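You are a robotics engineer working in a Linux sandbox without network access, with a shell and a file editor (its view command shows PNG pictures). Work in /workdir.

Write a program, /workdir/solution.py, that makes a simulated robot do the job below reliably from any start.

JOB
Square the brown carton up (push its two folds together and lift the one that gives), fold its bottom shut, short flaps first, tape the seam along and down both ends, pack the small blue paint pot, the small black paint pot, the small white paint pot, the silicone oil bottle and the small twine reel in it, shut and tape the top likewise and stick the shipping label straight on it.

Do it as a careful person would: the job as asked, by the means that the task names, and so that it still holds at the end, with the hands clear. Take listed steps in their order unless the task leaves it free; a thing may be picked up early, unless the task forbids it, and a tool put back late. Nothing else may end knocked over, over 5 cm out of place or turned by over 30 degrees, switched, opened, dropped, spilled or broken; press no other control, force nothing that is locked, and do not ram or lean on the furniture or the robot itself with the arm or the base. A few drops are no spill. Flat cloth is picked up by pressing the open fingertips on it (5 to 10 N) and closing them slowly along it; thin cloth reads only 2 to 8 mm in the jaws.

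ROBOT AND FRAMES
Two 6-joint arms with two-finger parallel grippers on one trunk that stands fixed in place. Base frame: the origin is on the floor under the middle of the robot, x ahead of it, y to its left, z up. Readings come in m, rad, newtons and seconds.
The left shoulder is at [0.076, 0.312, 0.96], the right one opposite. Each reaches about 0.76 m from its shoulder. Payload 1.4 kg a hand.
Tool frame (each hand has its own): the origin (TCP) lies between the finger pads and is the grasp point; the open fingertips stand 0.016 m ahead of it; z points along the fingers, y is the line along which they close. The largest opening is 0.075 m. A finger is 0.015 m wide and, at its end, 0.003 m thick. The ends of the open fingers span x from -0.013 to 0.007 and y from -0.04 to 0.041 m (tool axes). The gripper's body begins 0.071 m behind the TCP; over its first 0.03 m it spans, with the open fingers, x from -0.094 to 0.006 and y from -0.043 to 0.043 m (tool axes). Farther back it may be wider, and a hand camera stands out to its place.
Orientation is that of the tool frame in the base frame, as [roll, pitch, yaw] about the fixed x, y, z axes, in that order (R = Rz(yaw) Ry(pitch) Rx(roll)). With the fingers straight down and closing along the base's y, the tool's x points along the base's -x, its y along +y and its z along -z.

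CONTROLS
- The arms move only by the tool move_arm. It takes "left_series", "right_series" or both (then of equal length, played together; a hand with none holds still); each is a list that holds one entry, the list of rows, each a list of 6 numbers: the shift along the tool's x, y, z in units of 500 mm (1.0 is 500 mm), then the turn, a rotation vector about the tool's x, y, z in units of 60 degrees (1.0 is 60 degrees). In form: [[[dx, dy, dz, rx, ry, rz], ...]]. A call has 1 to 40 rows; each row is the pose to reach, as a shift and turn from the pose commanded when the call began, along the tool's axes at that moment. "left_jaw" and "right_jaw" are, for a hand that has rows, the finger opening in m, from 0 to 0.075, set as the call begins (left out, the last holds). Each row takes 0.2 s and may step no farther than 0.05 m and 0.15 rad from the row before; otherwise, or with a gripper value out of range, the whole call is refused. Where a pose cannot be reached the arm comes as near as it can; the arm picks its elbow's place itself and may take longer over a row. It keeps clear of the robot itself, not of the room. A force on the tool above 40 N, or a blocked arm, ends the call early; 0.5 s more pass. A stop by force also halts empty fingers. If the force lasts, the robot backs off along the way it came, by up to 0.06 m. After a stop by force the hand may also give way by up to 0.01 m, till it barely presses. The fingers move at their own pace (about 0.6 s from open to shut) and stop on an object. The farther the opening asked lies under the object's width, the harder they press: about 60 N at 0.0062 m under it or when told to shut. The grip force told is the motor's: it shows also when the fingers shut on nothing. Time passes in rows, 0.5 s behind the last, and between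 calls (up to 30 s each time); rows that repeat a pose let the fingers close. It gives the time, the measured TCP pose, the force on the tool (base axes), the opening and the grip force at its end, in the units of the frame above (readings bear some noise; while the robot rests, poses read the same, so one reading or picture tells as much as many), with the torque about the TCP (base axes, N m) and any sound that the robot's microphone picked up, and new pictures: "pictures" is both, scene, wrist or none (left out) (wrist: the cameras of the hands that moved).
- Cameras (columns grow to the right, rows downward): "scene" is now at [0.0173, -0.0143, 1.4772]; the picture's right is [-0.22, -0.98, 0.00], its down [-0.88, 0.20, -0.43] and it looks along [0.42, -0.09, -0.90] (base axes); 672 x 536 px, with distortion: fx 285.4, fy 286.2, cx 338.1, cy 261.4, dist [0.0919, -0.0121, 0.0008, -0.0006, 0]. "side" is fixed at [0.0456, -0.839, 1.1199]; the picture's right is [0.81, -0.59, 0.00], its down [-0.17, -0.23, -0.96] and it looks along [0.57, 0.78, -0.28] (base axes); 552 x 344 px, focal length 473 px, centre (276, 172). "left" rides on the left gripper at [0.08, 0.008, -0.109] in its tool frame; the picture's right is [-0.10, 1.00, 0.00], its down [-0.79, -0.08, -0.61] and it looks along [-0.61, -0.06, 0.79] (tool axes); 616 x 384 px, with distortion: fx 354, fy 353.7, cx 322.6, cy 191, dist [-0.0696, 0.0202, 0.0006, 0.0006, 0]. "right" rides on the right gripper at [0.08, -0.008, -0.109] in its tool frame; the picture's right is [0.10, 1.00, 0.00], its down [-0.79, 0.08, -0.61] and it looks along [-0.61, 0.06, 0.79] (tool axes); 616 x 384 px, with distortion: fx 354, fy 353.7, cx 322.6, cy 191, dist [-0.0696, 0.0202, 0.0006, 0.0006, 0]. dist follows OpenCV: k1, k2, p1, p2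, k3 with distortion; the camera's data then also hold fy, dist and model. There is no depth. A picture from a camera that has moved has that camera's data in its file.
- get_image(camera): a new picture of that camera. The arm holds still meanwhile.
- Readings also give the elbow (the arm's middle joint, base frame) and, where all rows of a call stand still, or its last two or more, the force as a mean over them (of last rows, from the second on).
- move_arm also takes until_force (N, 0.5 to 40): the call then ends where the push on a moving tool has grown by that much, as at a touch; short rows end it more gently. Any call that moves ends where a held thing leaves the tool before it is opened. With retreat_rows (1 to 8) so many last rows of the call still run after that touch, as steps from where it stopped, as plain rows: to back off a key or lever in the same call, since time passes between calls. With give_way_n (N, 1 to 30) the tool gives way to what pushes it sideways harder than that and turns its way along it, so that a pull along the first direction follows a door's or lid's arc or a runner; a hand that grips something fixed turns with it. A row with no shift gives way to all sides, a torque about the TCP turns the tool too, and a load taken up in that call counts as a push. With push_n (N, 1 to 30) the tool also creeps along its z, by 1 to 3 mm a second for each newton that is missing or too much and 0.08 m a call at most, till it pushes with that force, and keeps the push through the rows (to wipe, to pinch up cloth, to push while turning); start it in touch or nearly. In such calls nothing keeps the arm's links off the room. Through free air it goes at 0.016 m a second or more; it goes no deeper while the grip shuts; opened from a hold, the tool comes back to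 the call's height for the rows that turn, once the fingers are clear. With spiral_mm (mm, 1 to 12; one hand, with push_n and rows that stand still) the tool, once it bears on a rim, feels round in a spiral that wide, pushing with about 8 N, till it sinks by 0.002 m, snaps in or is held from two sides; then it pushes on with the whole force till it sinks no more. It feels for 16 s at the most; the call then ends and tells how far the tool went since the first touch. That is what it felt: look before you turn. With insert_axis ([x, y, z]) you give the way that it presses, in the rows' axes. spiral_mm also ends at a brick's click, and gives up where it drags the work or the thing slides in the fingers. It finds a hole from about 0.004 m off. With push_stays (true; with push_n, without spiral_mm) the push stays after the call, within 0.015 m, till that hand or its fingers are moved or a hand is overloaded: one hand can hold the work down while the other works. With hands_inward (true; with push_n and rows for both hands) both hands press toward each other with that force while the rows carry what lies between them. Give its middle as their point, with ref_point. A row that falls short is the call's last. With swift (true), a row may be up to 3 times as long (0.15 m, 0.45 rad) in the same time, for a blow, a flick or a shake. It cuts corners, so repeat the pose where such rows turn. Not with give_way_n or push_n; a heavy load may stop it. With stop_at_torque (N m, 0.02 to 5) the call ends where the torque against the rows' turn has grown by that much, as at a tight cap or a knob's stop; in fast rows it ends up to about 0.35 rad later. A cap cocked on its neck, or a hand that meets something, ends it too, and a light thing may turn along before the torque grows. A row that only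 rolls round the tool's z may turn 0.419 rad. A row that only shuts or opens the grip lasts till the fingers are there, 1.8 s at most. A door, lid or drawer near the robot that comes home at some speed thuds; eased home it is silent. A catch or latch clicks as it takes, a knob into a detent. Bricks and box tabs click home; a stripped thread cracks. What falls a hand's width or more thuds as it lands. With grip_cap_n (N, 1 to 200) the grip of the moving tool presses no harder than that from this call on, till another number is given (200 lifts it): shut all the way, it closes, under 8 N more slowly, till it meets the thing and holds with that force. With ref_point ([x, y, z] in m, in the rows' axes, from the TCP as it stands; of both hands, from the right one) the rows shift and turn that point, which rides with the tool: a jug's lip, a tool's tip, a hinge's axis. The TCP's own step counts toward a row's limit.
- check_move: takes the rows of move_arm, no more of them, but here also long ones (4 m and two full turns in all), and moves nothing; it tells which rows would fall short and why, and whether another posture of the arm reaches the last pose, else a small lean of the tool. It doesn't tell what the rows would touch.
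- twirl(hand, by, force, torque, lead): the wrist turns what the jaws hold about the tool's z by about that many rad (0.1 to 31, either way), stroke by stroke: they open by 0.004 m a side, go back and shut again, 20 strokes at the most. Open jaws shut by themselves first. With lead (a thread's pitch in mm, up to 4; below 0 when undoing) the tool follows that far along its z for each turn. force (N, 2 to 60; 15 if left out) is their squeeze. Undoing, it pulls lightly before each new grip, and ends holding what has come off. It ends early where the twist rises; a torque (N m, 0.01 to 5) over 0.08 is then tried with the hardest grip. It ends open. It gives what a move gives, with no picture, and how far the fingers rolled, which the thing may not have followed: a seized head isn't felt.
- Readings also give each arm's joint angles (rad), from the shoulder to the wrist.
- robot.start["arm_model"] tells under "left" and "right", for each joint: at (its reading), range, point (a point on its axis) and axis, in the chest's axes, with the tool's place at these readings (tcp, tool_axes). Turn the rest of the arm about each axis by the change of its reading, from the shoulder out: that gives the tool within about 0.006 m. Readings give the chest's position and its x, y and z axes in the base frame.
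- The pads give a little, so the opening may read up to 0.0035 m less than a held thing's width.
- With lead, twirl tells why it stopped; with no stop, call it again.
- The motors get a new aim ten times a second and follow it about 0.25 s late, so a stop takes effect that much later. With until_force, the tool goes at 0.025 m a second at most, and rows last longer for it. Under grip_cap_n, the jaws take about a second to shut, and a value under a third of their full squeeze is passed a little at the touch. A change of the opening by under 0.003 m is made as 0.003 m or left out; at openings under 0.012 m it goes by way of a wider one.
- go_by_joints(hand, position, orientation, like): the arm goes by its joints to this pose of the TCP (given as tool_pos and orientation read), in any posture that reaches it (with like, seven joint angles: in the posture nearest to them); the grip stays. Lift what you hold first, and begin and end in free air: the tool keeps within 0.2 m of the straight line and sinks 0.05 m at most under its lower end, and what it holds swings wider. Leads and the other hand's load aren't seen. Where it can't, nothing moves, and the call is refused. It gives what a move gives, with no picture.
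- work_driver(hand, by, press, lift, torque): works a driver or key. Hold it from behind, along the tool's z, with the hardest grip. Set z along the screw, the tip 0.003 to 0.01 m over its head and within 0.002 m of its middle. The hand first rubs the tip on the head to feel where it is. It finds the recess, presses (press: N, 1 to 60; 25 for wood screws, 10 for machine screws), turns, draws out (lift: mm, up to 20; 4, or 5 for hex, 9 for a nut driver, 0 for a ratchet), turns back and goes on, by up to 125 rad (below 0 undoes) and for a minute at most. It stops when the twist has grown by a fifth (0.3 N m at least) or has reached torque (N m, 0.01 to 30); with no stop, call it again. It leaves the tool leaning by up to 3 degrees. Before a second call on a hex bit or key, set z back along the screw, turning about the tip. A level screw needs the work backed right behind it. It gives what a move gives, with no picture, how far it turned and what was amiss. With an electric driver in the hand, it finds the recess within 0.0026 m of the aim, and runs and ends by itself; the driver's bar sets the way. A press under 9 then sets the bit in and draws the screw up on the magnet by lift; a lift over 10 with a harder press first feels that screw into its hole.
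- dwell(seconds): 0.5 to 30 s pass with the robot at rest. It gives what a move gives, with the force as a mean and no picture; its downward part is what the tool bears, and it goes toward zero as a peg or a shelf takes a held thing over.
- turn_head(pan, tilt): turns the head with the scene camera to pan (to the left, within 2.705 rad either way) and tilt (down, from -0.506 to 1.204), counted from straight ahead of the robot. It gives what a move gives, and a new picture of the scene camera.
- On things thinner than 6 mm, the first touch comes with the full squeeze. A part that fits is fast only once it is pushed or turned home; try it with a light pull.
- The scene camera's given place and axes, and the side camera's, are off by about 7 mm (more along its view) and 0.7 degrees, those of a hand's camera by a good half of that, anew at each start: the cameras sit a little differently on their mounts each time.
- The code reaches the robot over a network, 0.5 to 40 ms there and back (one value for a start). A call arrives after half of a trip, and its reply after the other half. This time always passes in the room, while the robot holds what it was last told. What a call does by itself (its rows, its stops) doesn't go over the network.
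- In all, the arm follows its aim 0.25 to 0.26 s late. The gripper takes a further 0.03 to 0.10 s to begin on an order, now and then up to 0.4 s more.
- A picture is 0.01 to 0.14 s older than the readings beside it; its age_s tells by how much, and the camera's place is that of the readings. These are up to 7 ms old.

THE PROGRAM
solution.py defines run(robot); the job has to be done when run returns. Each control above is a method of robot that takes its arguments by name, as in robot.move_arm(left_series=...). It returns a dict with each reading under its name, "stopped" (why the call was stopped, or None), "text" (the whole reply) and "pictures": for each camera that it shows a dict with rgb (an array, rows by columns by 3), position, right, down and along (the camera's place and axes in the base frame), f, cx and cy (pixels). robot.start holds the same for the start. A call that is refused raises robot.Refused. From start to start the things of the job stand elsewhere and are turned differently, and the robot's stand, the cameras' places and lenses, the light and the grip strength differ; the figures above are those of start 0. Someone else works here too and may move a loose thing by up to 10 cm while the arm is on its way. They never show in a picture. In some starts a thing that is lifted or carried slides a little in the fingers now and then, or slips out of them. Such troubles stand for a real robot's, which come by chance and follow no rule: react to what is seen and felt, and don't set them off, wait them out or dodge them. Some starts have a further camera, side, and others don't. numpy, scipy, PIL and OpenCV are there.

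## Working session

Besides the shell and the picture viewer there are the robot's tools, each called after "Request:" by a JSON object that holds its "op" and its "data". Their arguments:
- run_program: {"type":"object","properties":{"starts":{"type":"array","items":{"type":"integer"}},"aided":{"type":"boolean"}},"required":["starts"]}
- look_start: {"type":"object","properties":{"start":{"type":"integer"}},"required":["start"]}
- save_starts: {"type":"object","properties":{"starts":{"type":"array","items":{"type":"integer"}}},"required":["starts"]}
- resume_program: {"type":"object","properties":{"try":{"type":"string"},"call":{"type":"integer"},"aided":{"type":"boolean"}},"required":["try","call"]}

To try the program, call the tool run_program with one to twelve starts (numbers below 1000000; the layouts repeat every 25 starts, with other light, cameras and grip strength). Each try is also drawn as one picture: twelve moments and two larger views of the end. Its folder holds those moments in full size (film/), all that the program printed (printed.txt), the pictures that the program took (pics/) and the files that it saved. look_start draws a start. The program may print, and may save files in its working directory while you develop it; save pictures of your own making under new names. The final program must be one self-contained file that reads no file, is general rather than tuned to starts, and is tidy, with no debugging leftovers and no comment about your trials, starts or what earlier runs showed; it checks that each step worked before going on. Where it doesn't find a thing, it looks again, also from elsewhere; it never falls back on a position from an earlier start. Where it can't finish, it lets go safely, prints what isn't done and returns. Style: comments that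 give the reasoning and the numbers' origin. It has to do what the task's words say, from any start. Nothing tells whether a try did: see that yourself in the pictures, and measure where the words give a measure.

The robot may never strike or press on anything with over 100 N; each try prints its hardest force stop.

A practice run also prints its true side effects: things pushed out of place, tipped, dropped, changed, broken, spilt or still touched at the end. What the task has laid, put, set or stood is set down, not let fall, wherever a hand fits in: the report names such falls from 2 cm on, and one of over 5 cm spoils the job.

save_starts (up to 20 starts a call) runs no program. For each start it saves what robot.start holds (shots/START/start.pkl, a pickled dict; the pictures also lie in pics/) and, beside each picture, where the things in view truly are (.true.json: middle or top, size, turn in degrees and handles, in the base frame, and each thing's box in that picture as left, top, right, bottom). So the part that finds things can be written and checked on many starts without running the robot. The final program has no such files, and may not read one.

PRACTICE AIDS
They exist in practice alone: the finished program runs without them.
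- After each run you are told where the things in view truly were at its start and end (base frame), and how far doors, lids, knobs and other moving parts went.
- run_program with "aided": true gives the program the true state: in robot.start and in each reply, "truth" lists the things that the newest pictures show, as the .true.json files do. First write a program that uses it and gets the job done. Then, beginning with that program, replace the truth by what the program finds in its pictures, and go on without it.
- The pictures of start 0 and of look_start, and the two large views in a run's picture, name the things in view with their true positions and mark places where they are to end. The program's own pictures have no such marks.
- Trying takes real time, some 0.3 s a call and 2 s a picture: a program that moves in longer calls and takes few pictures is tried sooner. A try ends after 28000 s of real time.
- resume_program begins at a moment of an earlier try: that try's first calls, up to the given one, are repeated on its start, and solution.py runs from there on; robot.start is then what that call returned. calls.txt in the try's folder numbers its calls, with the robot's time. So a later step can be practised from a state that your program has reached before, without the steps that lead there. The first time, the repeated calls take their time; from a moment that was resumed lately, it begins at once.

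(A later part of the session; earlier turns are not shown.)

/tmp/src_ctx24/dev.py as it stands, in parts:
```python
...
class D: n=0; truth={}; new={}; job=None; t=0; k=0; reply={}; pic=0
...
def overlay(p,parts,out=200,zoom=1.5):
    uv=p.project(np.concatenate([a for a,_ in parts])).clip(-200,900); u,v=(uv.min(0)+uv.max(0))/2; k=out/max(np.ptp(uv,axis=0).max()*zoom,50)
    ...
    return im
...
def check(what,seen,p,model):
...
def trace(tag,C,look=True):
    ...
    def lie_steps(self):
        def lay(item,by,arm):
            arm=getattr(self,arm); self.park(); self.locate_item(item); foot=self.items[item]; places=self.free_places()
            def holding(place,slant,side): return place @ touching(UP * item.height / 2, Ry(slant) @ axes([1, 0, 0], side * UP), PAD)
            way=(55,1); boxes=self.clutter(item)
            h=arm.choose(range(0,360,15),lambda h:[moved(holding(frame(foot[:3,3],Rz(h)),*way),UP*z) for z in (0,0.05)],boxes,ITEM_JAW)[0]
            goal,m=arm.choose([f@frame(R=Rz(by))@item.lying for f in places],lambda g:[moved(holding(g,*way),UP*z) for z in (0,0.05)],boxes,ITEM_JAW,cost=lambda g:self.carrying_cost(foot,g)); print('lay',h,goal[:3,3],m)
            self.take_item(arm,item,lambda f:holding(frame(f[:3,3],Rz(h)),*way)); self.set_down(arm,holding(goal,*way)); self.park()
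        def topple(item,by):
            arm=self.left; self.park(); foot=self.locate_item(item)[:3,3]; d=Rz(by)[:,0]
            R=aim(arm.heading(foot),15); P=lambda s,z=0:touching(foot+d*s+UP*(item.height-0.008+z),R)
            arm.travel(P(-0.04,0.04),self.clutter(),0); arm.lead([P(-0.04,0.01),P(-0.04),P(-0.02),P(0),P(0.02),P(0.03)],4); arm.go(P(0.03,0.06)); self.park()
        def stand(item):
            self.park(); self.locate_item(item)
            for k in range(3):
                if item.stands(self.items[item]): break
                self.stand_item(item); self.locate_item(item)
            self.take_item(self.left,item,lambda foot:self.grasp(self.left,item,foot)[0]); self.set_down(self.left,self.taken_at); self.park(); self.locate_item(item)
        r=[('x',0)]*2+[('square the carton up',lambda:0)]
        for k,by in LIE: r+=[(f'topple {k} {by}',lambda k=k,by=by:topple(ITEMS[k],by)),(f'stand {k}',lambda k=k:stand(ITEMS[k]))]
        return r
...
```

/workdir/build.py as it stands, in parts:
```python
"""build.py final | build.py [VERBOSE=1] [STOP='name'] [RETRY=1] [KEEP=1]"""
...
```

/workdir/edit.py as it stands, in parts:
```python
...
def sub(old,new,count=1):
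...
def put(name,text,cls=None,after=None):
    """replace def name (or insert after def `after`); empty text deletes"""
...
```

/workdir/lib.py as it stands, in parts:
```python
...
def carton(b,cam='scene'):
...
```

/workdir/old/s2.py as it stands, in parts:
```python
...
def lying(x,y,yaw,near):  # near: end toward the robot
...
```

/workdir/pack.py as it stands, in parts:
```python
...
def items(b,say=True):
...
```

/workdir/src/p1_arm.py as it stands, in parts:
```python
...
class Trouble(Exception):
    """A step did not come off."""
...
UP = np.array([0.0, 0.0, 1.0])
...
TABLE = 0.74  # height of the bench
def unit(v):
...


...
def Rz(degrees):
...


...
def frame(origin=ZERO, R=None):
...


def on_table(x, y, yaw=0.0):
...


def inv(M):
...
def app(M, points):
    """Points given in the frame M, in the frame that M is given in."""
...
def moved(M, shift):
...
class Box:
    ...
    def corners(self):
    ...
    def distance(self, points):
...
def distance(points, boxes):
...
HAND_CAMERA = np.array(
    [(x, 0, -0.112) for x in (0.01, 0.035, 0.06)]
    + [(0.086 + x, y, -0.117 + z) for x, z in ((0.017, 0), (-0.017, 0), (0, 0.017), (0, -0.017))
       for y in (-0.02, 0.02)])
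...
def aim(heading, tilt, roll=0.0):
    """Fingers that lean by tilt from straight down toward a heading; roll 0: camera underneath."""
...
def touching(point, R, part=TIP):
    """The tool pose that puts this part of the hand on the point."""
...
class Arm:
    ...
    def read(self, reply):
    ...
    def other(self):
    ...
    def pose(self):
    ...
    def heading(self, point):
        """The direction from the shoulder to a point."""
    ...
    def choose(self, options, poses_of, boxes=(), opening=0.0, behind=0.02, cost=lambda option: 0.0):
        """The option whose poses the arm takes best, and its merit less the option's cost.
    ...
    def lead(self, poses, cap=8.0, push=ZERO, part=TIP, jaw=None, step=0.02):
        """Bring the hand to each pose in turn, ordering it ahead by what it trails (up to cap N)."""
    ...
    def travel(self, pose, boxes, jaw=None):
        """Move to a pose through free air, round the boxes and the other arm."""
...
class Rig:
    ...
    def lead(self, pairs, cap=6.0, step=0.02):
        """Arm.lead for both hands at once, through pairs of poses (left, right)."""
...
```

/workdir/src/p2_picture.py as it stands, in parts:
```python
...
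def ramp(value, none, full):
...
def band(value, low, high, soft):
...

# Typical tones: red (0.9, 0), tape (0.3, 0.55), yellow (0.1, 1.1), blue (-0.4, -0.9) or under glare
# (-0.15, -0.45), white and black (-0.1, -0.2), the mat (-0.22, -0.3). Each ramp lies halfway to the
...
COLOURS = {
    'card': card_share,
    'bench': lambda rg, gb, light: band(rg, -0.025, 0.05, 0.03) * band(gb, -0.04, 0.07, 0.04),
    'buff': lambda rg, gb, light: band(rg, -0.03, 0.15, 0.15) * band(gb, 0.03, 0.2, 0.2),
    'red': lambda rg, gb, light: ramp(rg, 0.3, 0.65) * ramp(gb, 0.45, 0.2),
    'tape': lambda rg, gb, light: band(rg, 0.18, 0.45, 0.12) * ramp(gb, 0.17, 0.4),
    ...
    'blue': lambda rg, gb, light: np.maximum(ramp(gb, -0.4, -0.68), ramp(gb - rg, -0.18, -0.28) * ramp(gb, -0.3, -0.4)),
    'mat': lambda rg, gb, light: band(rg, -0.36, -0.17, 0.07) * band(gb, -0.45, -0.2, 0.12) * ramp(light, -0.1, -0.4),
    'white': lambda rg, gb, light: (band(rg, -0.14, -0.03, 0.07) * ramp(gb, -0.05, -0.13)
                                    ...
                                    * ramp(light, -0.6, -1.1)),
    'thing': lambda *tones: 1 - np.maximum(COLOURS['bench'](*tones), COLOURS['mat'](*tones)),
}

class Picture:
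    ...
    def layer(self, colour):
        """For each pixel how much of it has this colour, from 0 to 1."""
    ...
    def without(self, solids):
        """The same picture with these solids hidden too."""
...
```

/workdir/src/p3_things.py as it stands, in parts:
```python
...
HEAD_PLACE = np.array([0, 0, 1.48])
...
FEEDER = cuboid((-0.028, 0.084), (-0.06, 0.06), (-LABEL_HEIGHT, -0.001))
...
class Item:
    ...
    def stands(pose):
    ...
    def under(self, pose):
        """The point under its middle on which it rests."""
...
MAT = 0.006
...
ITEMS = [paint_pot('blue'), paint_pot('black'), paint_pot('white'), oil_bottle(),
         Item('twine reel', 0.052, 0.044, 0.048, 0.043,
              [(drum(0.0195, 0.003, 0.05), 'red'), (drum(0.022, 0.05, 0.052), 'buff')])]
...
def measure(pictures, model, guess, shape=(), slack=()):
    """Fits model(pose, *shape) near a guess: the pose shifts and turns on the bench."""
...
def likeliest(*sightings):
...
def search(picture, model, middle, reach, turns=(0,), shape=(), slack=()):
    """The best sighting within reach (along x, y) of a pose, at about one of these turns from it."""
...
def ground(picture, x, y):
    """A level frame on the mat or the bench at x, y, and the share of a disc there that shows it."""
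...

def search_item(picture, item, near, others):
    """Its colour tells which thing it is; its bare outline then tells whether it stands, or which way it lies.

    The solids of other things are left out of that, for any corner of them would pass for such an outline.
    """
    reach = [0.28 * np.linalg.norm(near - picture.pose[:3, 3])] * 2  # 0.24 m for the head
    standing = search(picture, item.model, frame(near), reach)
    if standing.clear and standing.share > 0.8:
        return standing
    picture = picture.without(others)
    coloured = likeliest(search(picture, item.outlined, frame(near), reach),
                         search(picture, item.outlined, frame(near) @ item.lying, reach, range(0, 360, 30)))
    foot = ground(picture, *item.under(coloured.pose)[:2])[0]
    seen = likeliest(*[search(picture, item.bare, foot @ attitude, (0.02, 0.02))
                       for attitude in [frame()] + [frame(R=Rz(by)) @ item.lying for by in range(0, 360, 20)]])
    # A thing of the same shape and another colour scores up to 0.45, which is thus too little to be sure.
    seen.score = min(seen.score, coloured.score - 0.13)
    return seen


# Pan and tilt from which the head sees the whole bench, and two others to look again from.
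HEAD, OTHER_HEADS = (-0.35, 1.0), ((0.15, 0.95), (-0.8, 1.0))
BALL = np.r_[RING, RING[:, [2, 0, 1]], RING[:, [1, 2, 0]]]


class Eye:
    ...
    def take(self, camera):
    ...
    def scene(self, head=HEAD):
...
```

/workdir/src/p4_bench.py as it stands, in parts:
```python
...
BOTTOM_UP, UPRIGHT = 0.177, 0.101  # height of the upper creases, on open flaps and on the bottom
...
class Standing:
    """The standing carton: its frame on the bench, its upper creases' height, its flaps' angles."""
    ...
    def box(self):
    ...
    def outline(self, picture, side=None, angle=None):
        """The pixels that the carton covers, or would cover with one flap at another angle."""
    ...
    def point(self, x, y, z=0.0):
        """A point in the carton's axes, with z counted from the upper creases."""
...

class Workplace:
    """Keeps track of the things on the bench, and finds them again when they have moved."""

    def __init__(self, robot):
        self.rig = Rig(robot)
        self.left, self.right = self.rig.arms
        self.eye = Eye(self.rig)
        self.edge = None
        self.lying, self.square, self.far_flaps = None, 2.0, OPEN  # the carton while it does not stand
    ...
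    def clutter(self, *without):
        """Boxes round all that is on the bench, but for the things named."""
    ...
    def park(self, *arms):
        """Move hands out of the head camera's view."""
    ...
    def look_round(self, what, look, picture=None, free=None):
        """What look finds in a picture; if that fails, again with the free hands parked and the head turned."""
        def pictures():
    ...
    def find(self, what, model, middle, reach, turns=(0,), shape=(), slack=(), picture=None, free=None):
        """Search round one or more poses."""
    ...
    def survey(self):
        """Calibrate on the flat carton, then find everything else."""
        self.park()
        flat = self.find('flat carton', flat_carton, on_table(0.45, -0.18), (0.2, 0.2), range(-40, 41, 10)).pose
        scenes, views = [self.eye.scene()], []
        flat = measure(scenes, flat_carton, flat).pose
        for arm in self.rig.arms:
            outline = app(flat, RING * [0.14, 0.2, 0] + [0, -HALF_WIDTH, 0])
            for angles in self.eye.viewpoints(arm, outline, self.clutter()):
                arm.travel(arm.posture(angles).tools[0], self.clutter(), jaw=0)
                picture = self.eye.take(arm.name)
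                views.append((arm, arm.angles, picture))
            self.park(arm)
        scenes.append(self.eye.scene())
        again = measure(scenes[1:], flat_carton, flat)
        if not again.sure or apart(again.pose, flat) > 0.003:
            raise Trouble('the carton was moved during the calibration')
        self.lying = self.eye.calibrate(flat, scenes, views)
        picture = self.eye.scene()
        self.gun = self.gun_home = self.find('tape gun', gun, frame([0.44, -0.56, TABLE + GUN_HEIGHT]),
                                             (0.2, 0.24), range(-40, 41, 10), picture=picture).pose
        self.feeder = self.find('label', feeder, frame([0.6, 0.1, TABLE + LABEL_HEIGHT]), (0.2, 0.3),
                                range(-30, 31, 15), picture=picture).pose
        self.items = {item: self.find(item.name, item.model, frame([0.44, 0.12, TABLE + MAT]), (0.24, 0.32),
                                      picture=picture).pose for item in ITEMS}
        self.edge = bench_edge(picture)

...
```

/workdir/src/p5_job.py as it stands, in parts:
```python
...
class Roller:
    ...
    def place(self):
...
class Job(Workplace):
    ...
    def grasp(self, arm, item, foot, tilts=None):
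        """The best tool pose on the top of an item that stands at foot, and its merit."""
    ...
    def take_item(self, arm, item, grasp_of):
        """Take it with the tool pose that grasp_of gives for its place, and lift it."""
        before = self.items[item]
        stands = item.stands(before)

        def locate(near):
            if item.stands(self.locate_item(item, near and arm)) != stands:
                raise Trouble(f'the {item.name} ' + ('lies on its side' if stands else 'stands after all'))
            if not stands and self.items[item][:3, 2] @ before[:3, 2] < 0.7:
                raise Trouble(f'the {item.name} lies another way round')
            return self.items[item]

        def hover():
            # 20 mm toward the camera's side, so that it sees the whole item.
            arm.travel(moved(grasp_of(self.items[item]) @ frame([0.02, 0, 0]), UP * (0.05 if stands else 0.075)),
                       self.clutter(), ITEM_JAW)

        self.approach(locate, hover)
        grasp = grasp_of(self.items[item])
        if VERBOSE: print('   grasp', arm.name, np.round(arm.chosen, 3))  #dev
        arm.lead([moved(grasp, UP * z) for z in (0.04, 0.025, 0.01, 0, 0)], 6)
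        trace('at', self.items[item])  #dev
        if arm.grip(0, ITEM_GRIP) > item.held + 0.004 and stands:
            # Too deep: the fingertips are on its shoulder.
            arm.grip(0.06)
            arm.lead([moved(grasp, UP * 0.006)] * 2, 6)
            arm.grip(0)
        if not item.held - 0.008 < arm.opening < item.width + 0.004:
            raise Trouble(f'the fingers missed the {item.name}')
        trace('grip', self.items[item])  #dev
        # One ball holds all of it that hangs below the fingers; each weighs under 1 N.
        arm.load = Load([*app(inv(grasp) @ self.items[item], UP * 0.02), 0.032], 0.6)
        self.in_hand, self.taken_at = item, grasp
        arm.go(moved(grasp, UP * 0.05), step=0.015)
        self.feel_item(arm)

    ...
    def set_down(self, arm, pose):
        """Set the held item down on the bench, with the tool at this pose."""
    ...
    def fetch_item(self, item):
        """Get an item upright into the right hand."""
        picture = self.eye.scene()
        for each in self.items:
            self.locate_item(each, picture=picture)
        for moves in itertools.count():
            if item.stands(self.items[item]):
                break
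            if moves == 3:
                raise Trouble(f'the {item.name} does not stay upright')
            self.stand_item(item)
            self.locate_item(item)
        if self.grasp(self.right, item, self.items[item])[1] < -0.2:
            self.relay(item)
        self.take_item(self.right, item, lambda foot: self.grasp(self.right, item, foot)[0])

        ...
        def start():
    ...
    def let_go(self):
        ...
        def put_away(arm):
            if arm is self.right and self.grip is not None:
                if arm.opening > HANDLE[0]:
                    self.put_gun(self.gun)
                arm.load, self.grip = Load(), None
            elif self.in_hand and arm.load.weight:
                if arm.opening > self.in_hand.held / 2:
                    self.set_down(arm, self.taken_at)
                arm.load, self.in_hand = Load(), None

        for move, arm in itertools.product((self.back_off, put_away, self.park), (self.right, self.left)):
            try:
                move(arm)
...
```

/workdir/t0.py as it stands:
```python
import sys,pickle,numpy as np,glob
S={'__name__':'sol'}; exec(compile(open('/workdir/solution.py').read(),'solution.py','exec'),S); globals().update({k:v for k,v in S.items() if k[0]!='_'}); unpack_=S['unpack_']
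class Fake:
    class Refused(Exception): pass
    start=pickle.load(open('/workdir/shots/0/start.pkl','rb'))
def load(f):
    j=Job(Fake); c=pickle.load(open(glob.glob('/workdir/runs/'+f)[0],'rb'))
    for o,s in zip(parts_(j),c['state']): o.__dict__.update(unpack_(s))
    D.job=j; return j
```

```bash
cd /workdir && cat > /tmp/t5.py <<'EOF'
exec(open('t0.py').read())
import glob
ims=[[],[],[]]
for f in ['172/see0569_114','172/see0593_131','172/see0646_169','173/see0578_117','173/see0690','173/see0667','173/see0652']:
    f=sorted(glob.glob('runs/143_start'+f+'*.pkl'))[0]
    d,what,M,shape,t=pickle.load(open(f,'rb'))
    it=[i for i in ITEMS if i.name==what][0]
    p=object.__new__(Picture); p.__dict__.update(d)
    rgb=p.rgb
    ims[0].append(overlay(p,it.bare(M),200,2.2))
    for k,l in ((1,'thing'),(2,what.split()[0])):
        p.rgb=np.dstack([(p.layer(l)*255).astype(np.uint8)]*3); ims[k].append(overlay(p,it.bare(M),200,2.2))
    foot=ground(p,*it.under(M)[:2])[0]
    S=[search(p,it.bare,foot@A,(0.02,0.02)) for A in [frame()]+[frame(R=Rz(by))@it.lying for by in range(0,360,20)]]
    print(f[9:],[(round(s.share,2),round(s.score,2)) for s in (S[0],likeliest(*S[1:]))])
cv2.imwrite('v/m.png',np.vstack([np.hstack(i) for i in ims]))
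EOF
python /tmp/t5.py; for f in runs/14[13]*/out.txt runs/136*/out.txt; do awk '/^==/{n=$7} / at [rl] / && n~/blue|black|white|oil|twine/ {gsub(/[][]/," "); print n,$3,int($6+0.5)}' $f; done | sort -k1,2 -k3n | awk '{k=$1" "$2; a[k]=a[k]" "$3} END{for(k in a) print k,a[k]}'
```

```text
start172/see0569_114.pkl [(np.float64(0.63), np.float64(0.67)), (np.float64(0.77), np.float64(0.69))]
start172/see0593_131.pkl [(np.float64(0.61), np.float64(0.66)), (np.float64(0.73), np.float64(0.63))]
start172/see0646_169.pkl [(np.float64(0.41), np.float64(0.69)), (np.float64(0.47), np.float64(0.63))]
start173/see0578_117.pkl [(np.float64(0.93), np.float64(0.85)), (np.float64(0.92), np.float64(0.78))]
start173/see0690_158.pkl [(np.float64(0.67), np.float64(0.71)), (np.float64(0.85), np.float64(0.76))]
start173/see0667_151.pkl [(np.float64(0.3), np.float64(0.56)), (np.float64(0.5), np.float64(0.65))]
start173/see0652_140.pkl [(np.float64(0.66), np.float64(0.66)), (np.float64(0.43), np.float64(0.58))]
twine r  22 27 28 28 28 29 29 30 30 31
blue l  42 43 44 44 45 47 47
black r  35 36 38 39 39 39 40 40 42 44 44
white r  29 33 38 39 39 39 42 42 42 43 43 43 43 46 46
oil l  32 33 33 34 41
twine l  30 32
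blue r  38 38 41 41 42 42 42 44 44 45 46 49
black l  43 44 45 47 82
white l  28 39 43 43 44 45
oil r  27 29 30 31 32 32 34 35 36 37 37
```

View /workdir/v/m.png

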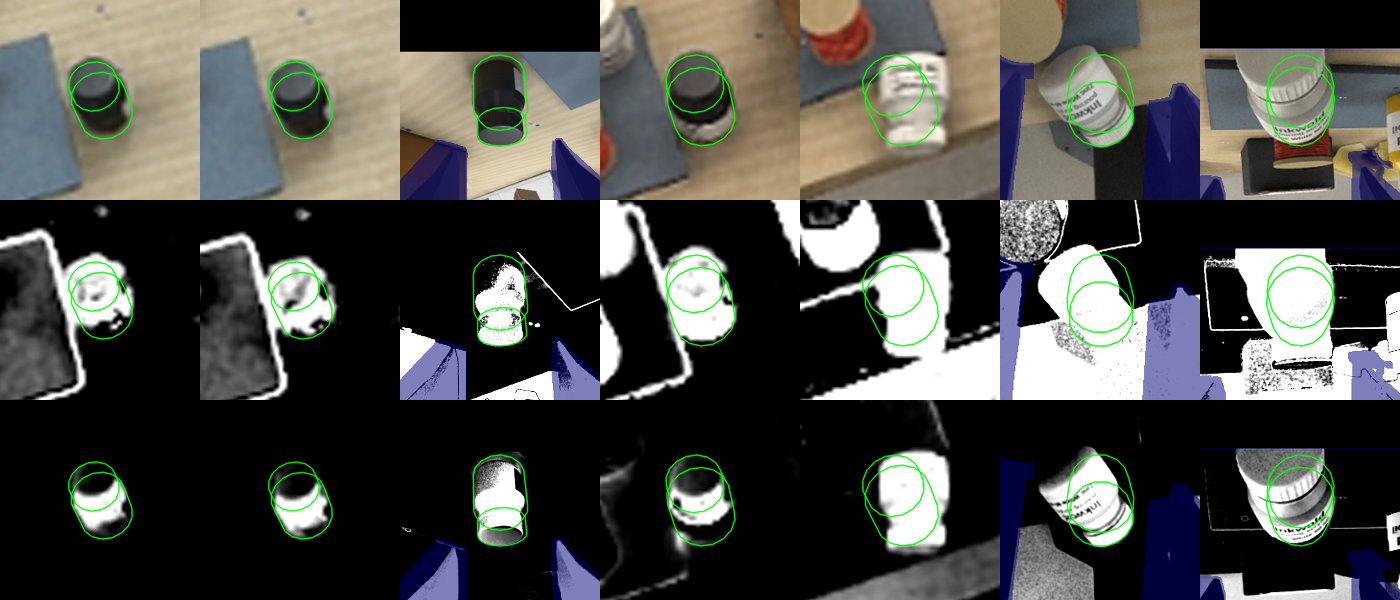

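```bash
cd /workdir; cat runs/14[13]*/out.txt runs/136*/out.txt | grep "paint pot \[\|oil bottle \[\|twine reel \[" | grep -v lying | awk '$NF==0' | sed 's/.*\(see\|UNSURE\) \([a-z]*\) [a-z ]*\[[^]]*\] *[-0-9]* \([0-9.]*\) \([-0-9.]*\).*/\2 \3 \4/' | awk '{b=($2<0.55)?"<.55":($2<0.65)?"<.65":($2<0.75)?"<.75":"ok"; c[$1" "b]++} END{for(k in c) print k,c[k]}' | sort | tr '\n' ';'
cat > /tmp/e.py <<'EOF'
from edit import *
sub('''    'mat': lambda rg, gb, light: band(rg, -0.36, -0.17, 0.07) * band(gb, -0.45, -0.2, 0.12) * ramp(light, -0.1, -0.4),''',
'''    'mat': lambda rg, gb, light: (band(rg, -0.36, -0.17, 0.07) * band(gb, -0.45, -0.2, 0.12)
                                  * ramp(light, -0.05, -0.3)),''')
sub('''    'thing': lambda *tones: 1 - np.maximum(COLOURS['bench'](*tones), COLOURS['mat'](*tones)),
''','''    'thing': thing_share,
''')
sub('''# Typical tones: red''','''def thing_share(rg, gb, light):
    """All but the bench and the mat. Black that mirrors the bench has its tint, but is darker than any shade."""
    bare = np.maximum(COLOURS['bench'](rg, gb, light) * ramp(light, -1.3, -0.9), COLOURS['mat'](rg, gb, light))
    # The mixed pixels along the mat's border are no thing.
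    return cv2.morphologyEx(1 - bare, cv2.MORPH_OPEN, cv2.getStructuringElement(cv2.MORPH_ELLIPSE, (5, 5)))


# Typical tones: red''')
put('search_item','''def search_item(picture, item, near, others):
    """Finds an item by its colours, standing or lying. The solids of the other things are left out."""
    reach, picture = [0.28 * np.linalg.norm(near - picture.pose[:3, 3])] * 2, picture.without(others)
    # A thing of the same shape and another colour scores up to 0.45 by the outline, but little without it.
    return likeliest(search(picture, item.model, frame(near), reach),
                     search(picture, item.outlined, frame(near), reach),
                     search(picture, item.outlined, frame(near) @ item.lying, reach, range(0, 360, 30)))


def attitude_of(pictures, item, foot):
    """Whether an item stands or which way it lies, by its bare outline from two sides.

    From one side alone, a lying pot that points at the camera looks much like a standing one.
    """
    def fitted(attitude):
        first, second = (search(each, item.bare, foot @ attitude, (0.02, 0.02)) for each in pictures)
        # Two cameras agree within 8 mm. One of the many ways to lie fits a little better by chance.
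        astray = max(np.linalg.norm(item.under(first.pose) - item.under(second.pose)) - 0.008, 0)
        return first.merit + second.merit - 10 * astray + 0.1 * item.stands(attitude), second

    fits = [fitted(attitude) for attitude in [frame()] + [frame(R=Rz(by)) @ item.lying for by in range(0, 360, 20)]]
    print('   attitude', round(fits[0][0], 2), round(max(m for m, _ in fits[1:]), 2), np.round([m for m, _ in fits[1:]], 1))  #dev
    return max(fits, key=lambda pair: pair[0])[1]
''')
EOF
PYTHONPATH=. python /tmp/e.py;  python build.py VERBOSE=1 RETRY=1 >/dev/null; python /tmp/t5.py; ls runs/143_start173/pics | head -5; ls runs/143_start173/pics | wc -l; cat t0.py | head -40
```

```text
black <.55 21;black <.65 4;black <.75 6;black ok 198;blue <.55 3;blue <.65 2;blue <.75 2;blue ok 179;oil <.55 2;oil ok 269;twine <.55 4;twine <.65 1;twine <.75 70;twine ok 228;white <.55 7;white <.75 4;white ok 228;start172/see0569_114.pkl [(np.float64(0.72), np.float64(0.78)), (np.float64(0.9), np.float64(0.74))]
start172/see0593_131.pkl [(np.float64(0.73), np.float64(0.72)), (np.float64(0.87), np.float64(0.71))]
start172/see0646_169.pkl [(np.float64(0.78), np.float64(0.85)), (np.float64(0.72), np.float64(0.7))]
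start173/see0578_117.pkl [(np.float64(0.98), np.float64(0.88)), (np.float64(0.97), np.float64(0.8))]
start173/see0690_158.pkl [(np.float64(0.71), np.float64(0.74)), (np.float64(0.87), np.float64(0.79))]
start173/see0667_151.pkl [(np.float64(0.3), np.float64(0.58)), (np.float64(0.5), np.float64(0.65))]
start173/see0652_140.pkl [(np.float64(0.55), np.float64(0.67)), (np.float64(0.47), np.float64(0.57))]
000_left.json
000_left.png
000_right.json
000_right.png
000_scene.json
480
import sys,pickle,numpy as np,glob
S={'__name__':'sol'}; exec(compile(open('/workdir/solution.py').read(),'solution.py','exec'),S); globals().update({k:v for k,v in S.items() if k[0]!='_'}); unpack_=S['unpack_']
class Fake:
    class Refused(Exception): pass
    start=pickle.load(open('/workdir/shots/0/start.pkl','rb'))
def load(f):
    j=Job(Fake); c=pickle.load(open(glob.glob('/workdir/runs/'+f)[0],'rb'))
    for o,s in zip(parts_(j),c['state']): o.__dict__.update(unpack_(s))
    D.job=j; return j
```

View /workdir/v/m.png

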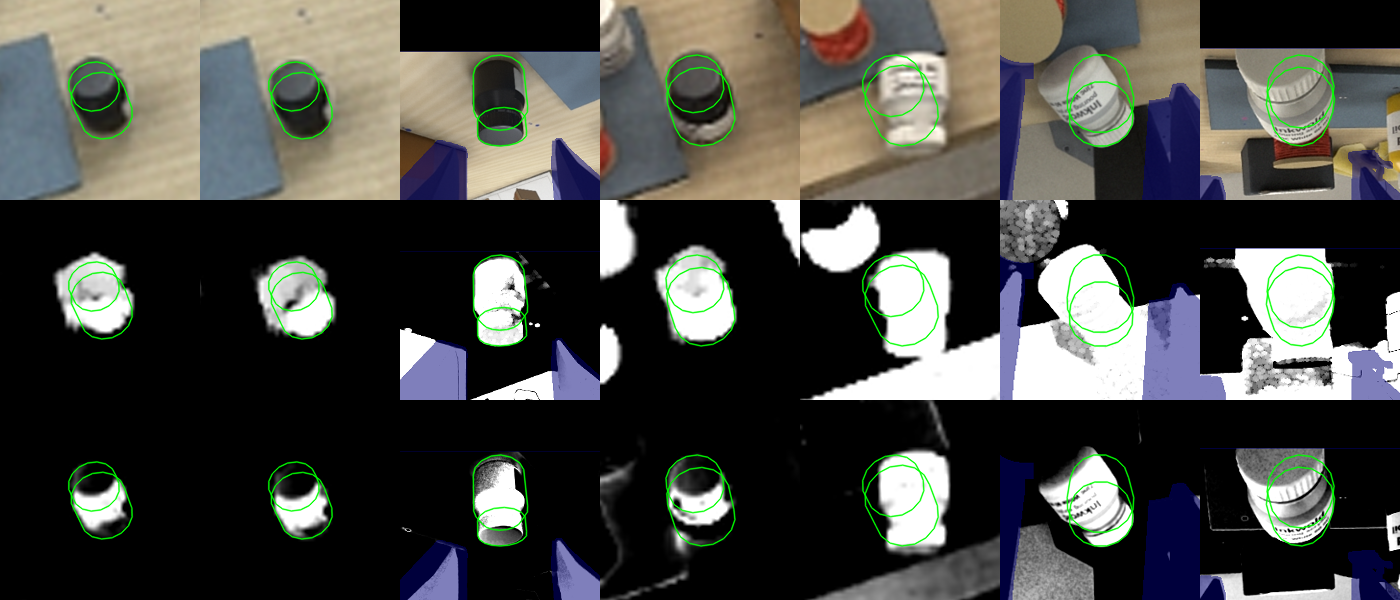

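```bash
cd /workdir && cat > /tmp/e.py <<'EOF'
from edit import *
put('search_item','''def despite_glare(item, seen):
    """Glare on a lid takes away its colour, but not the item's outline."""
    if seen.share > 0.65 or seen.score < 0.35:
        return seen
    return likeliest(seen, measure(seen.pictures, item.bare, seen.pose))


def search_item(picture, item, near):
    """Finds an item by its colours, whether it stands or lies."""
    reach = [0.28 * np.linalg.norm(near - picture.pose[:3, 3])] * 2  # 0.24 m for the head
    return likeliest(despite_glare(item, search(picture, item.model, frame(near), reach)),
                     search(picture, item.outlined, frame(near), reach),
                     search(picture, item.outlined, frame(near) @ item.lying, reach, range(0, 360, 30)))
''')
put('locate_item','''    def note_item(self, item, seen):
        """Whether it is on the mat or beside it makes 4 mm in its measured place."""
        under = item.under(seen.pose)
        rise = ground(seen.pictures[0], *under[:2])[0][:3, 3] - under
        if abs(rise[2]) > MAT / 2:
            seen = measure(seen.pictures, seen.model, moved(seen.pose, rise))
        self.items[item] = seen.pose

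    def locate_item(self, item, hand=None, picture=None):
        """Measure an item where it stood, with a hand's camera if one is given, or else examine it."""
        near, pose = self.eye.take(hand.name) if hand else picture or self.eye.scene(), self.items[item]
        seen = measure([near], item.model, pose)
        if hand and not seen.clear:
            seen = search(near, item.model, pose, (0.03, 0.03))
        seen = despite_glare(item, seen)
        check(item.name, seen, near, seen.model)  #dev
        if item.stands(pose) and seen.sure and seen.share > 0.65:
            self.note_item(item, seen)
        else:
            self.examine(item)

    def examine(self, item):
        """Search for an item that has been moved or has fallen, and look at it from a second side."""
        others = [app(self.feeder, FEEDER), self.carton.box().corners()]
        others += [points for other, pose in self.items.items() if other is not item for points, _ in other.bare(pose)]
        self.park()
        found = self.look_round(
            item.name, lambda each: search_item(each.without(others), item, item.under(self.items[item])))
        self.items[item] = found.pose
        foot = ground(found.pictures[0], *item.under(found.pose)[:2])[0]
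        middle = foot[:3, 3] + UP * item.width / 2

        def view(arm):
            # At this place, in tool axes, the camera sees all of it, just clear of the fingertips.
            poses = [touching(middle, aim(arm.heading(middle), tilt, roll), [-0.01, 0, 0.1])
                     for tilt in (0, 15, 30, 45) for roll in range(-135, 181, 45)]
            # The more its line of sight differs from the head's, the better.
            return arm.choose(poses, lambda pose: [pose], self.clutter(), 0.075, cost=lambda pose: 0.2 * unit(
                middle - app(pose, HAND_CAMERA.mean(0))) @ unit(middle - HEAD_PLACE))

        arm = max(self.rig.arms, key=lambda arm: view(arm)[1])
        arm.travel(view(arm)[0], self.clutter(), 0.075)
        seen = attitude_of([found.pictures[0], self.eye.take(arm.name).without(others)], item, foot)
        check(item.name, seen, seen.pictures[0], seen.model)  #dev
        if seen.share < 0.45:
            raise Trouble(f'the {item.name} is not to be made out')
        self.note_item(item, seen)
        self.park(arm)
''',cls='Workplace')
sub('''        self.items = {item: self.find(item.name, item.model, frame([0.44, 0.12, TABLE + MAT]), (0.24, 0.32),
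                                      picture=picture).pose for item in ITEMS}
''','''        for item in ITEMS:
            self.items[item] = self.look_round(item.name, lambda each: despite_glare(
                item, search(each, item.model, frame([0.44, 0.12, TABLE + MAT]), (0.24, 0.32))), picture).pose
''')
sub('''        before = self.items[item]
        stands = item.stands(before)

        def locate(near):
            if item.stands(self.locate_item(item, near and arm)) != stands:
                raise Trouble(f'the {item.name} ' + ('lies on its side' if stands else 'stands after all'))
            if not stands and self.items[item][:3, 2] @ before[:3, 2] < 0.7:
                raise Trouble(f'the {item.name} lies another way round')
            return self.items[item]
''','''        stands = item.stands(self.items[item])

        def locate(near):
            # A lying item has just been examined, and is hardly in the slanting hand's view.
            if near and stands:
                self.locate_item(item, arm)
                if not item.stands(self.items[item]):
                    raise Trouble(f'the {item.name} lies on its side')
            return self.items[item]
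''')
sub('''        trace('at', self.items[item])  #dev
''','''        trace('at', self.items[item])  #dev
        for _ in range(3):
            # A stretched arm's friction can leave it 15 mm off, and a lid is only 12 mm high.
            if abs(arm.pose[2, 3] - grasp[2, 3]) > 0.005:
                arm.lead([grasp], 12)
                trace('settled', self.items[item])  #dev
''')
sub('''        for each in self.items:
            self.locate_item(each, picture=picture)
        for moves''','''        for each in self.items:
            if each is item and self.misses:
                self.examine(item)
            else:
                self.locate_item(each, picture=picture)
        for moves''')
sub('''                    self.set_down(arm, self.taken_at)
''','''                    self.set_down(arm, self.taken_at)
                elif self.carton.box().distance(self.carton.point(*app(inv(self.carton.pose), arm.pose[:3, 3])[:2])) < -0.03:
                    print(f'The {self.in_hand.name} has fallen into the carton.')
                    del self.items[self.in_hand]
''')
EOF
PYTHONPATH=. python /tmp/e.py; sed -i 's/foot=self.locate_item(item)\[:3,3\]/self.locate_item(item); foot=self.items[item][:3,3]/' src/dev.py; grep -n "locate_item\|def despite_glare\|def search_item\|def attitude_of" src/*.py | cut -c1-150; python build.py VERBOSE=1 RETRY=1 "STOP=('fold the top flaps',)"; grep "^==" runs/143_start173/out.txt | sed -n 9,13p
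```

```text
src/dev.py:128:            arm=getattr(self,arm); self.park(); self.locate_item(item); foot=self.items[item]; places=self.free_places()
src/dev.py:135:            arm=self.left; self.park(); self.locate_item(item); foot=self.items[item][:3,3]; d=Rz(by)[:,0]
src/dev.py:139:            self.park(); self.locate_item(item)
src/dev.py:142:                self.stand_item(item); self.locate_item(item)
src/dev.py:143:            self.take_item(self.left,item,lambda foot:self.grasp(self.left,item,foot)[0]); self.set_down(self.left,self.taken_at); self
src/p3_things.py:220:def despite_glare(item, seen):
src/p3_things.py:227:def search_item(picture, item, near):
src/p3_things.py:235:def attitude_of(pictures, item, foot):
src/p4_bench.py:232:    def locate_item(self, item, hand=None, picture=None):
src/p5_job.py:767:                self.locate_item(item, arm)
src/p5_job.py:879:                self.locate_item(each, picture=picture)
src/p5_job.py:886:            self.locate_item(item)
3043 lines
== 455 t757 (641s) turn the carton over
== 512 t874 (718s) pack the blue paint pot
== 557 t955 (787s) pack the black paint pot
== 600 t1038 (868s) pack the white paint pot
== 760 t1421 (1185s) pack the oil bottle
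```

```bash
cd /workdir && python - <<'EOF'
s=open('src/dev.py').read()
i=s.index("        r=[('x',0)]*2")
s=s[:i]+'''        rng=np.random.default_rng(int(abs(self.rig.robot.start['right_tool_pos'][1])*1e5+self.rig.robot.start['pictures']['scene']['f']*1000))
        def fake():
            self.carton=Standing(on_table(0.455,min(-0.225,*(p[1,3]-0.19 for p in self.items.values()))),UPRIGHT,90.); self.take_stock=self.park
        def top(item):
            foot=self.items[item][:3,3]; B=self.clutter(item)
            def ok(by):
                d=Rz(by)[:,0]; P=np.array([foot+d*s+UP*0.03 for s in (-0.04,0.04,0.07)])
                return min(distance(P,B).min(),P[2,0]-self.edge-0.02,0.045)+rng.uniform(0,0.01)
            topple(item,max(range(0,360,30),key=ok))
        def stand2(item):
            if self.misses: self.examine(item)
            stand(item)
        r=[('find the things',self.survey),('fake',fake)]
        for k in rng.permutation(5)[:LIE]: r+=[(f'topple {k}',lambda k=k:top(ITEMS[k])),(f'stand {k}',lambda k=k:stand2(ITEMS[k]))]
        return r
    Job.steps=lie_steps
'''
open('src/dev.py','w').write(s)
EOF
python build.py VERBOSE=1 RETRY=1 LIE=2
```

```text
3055 lines
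```

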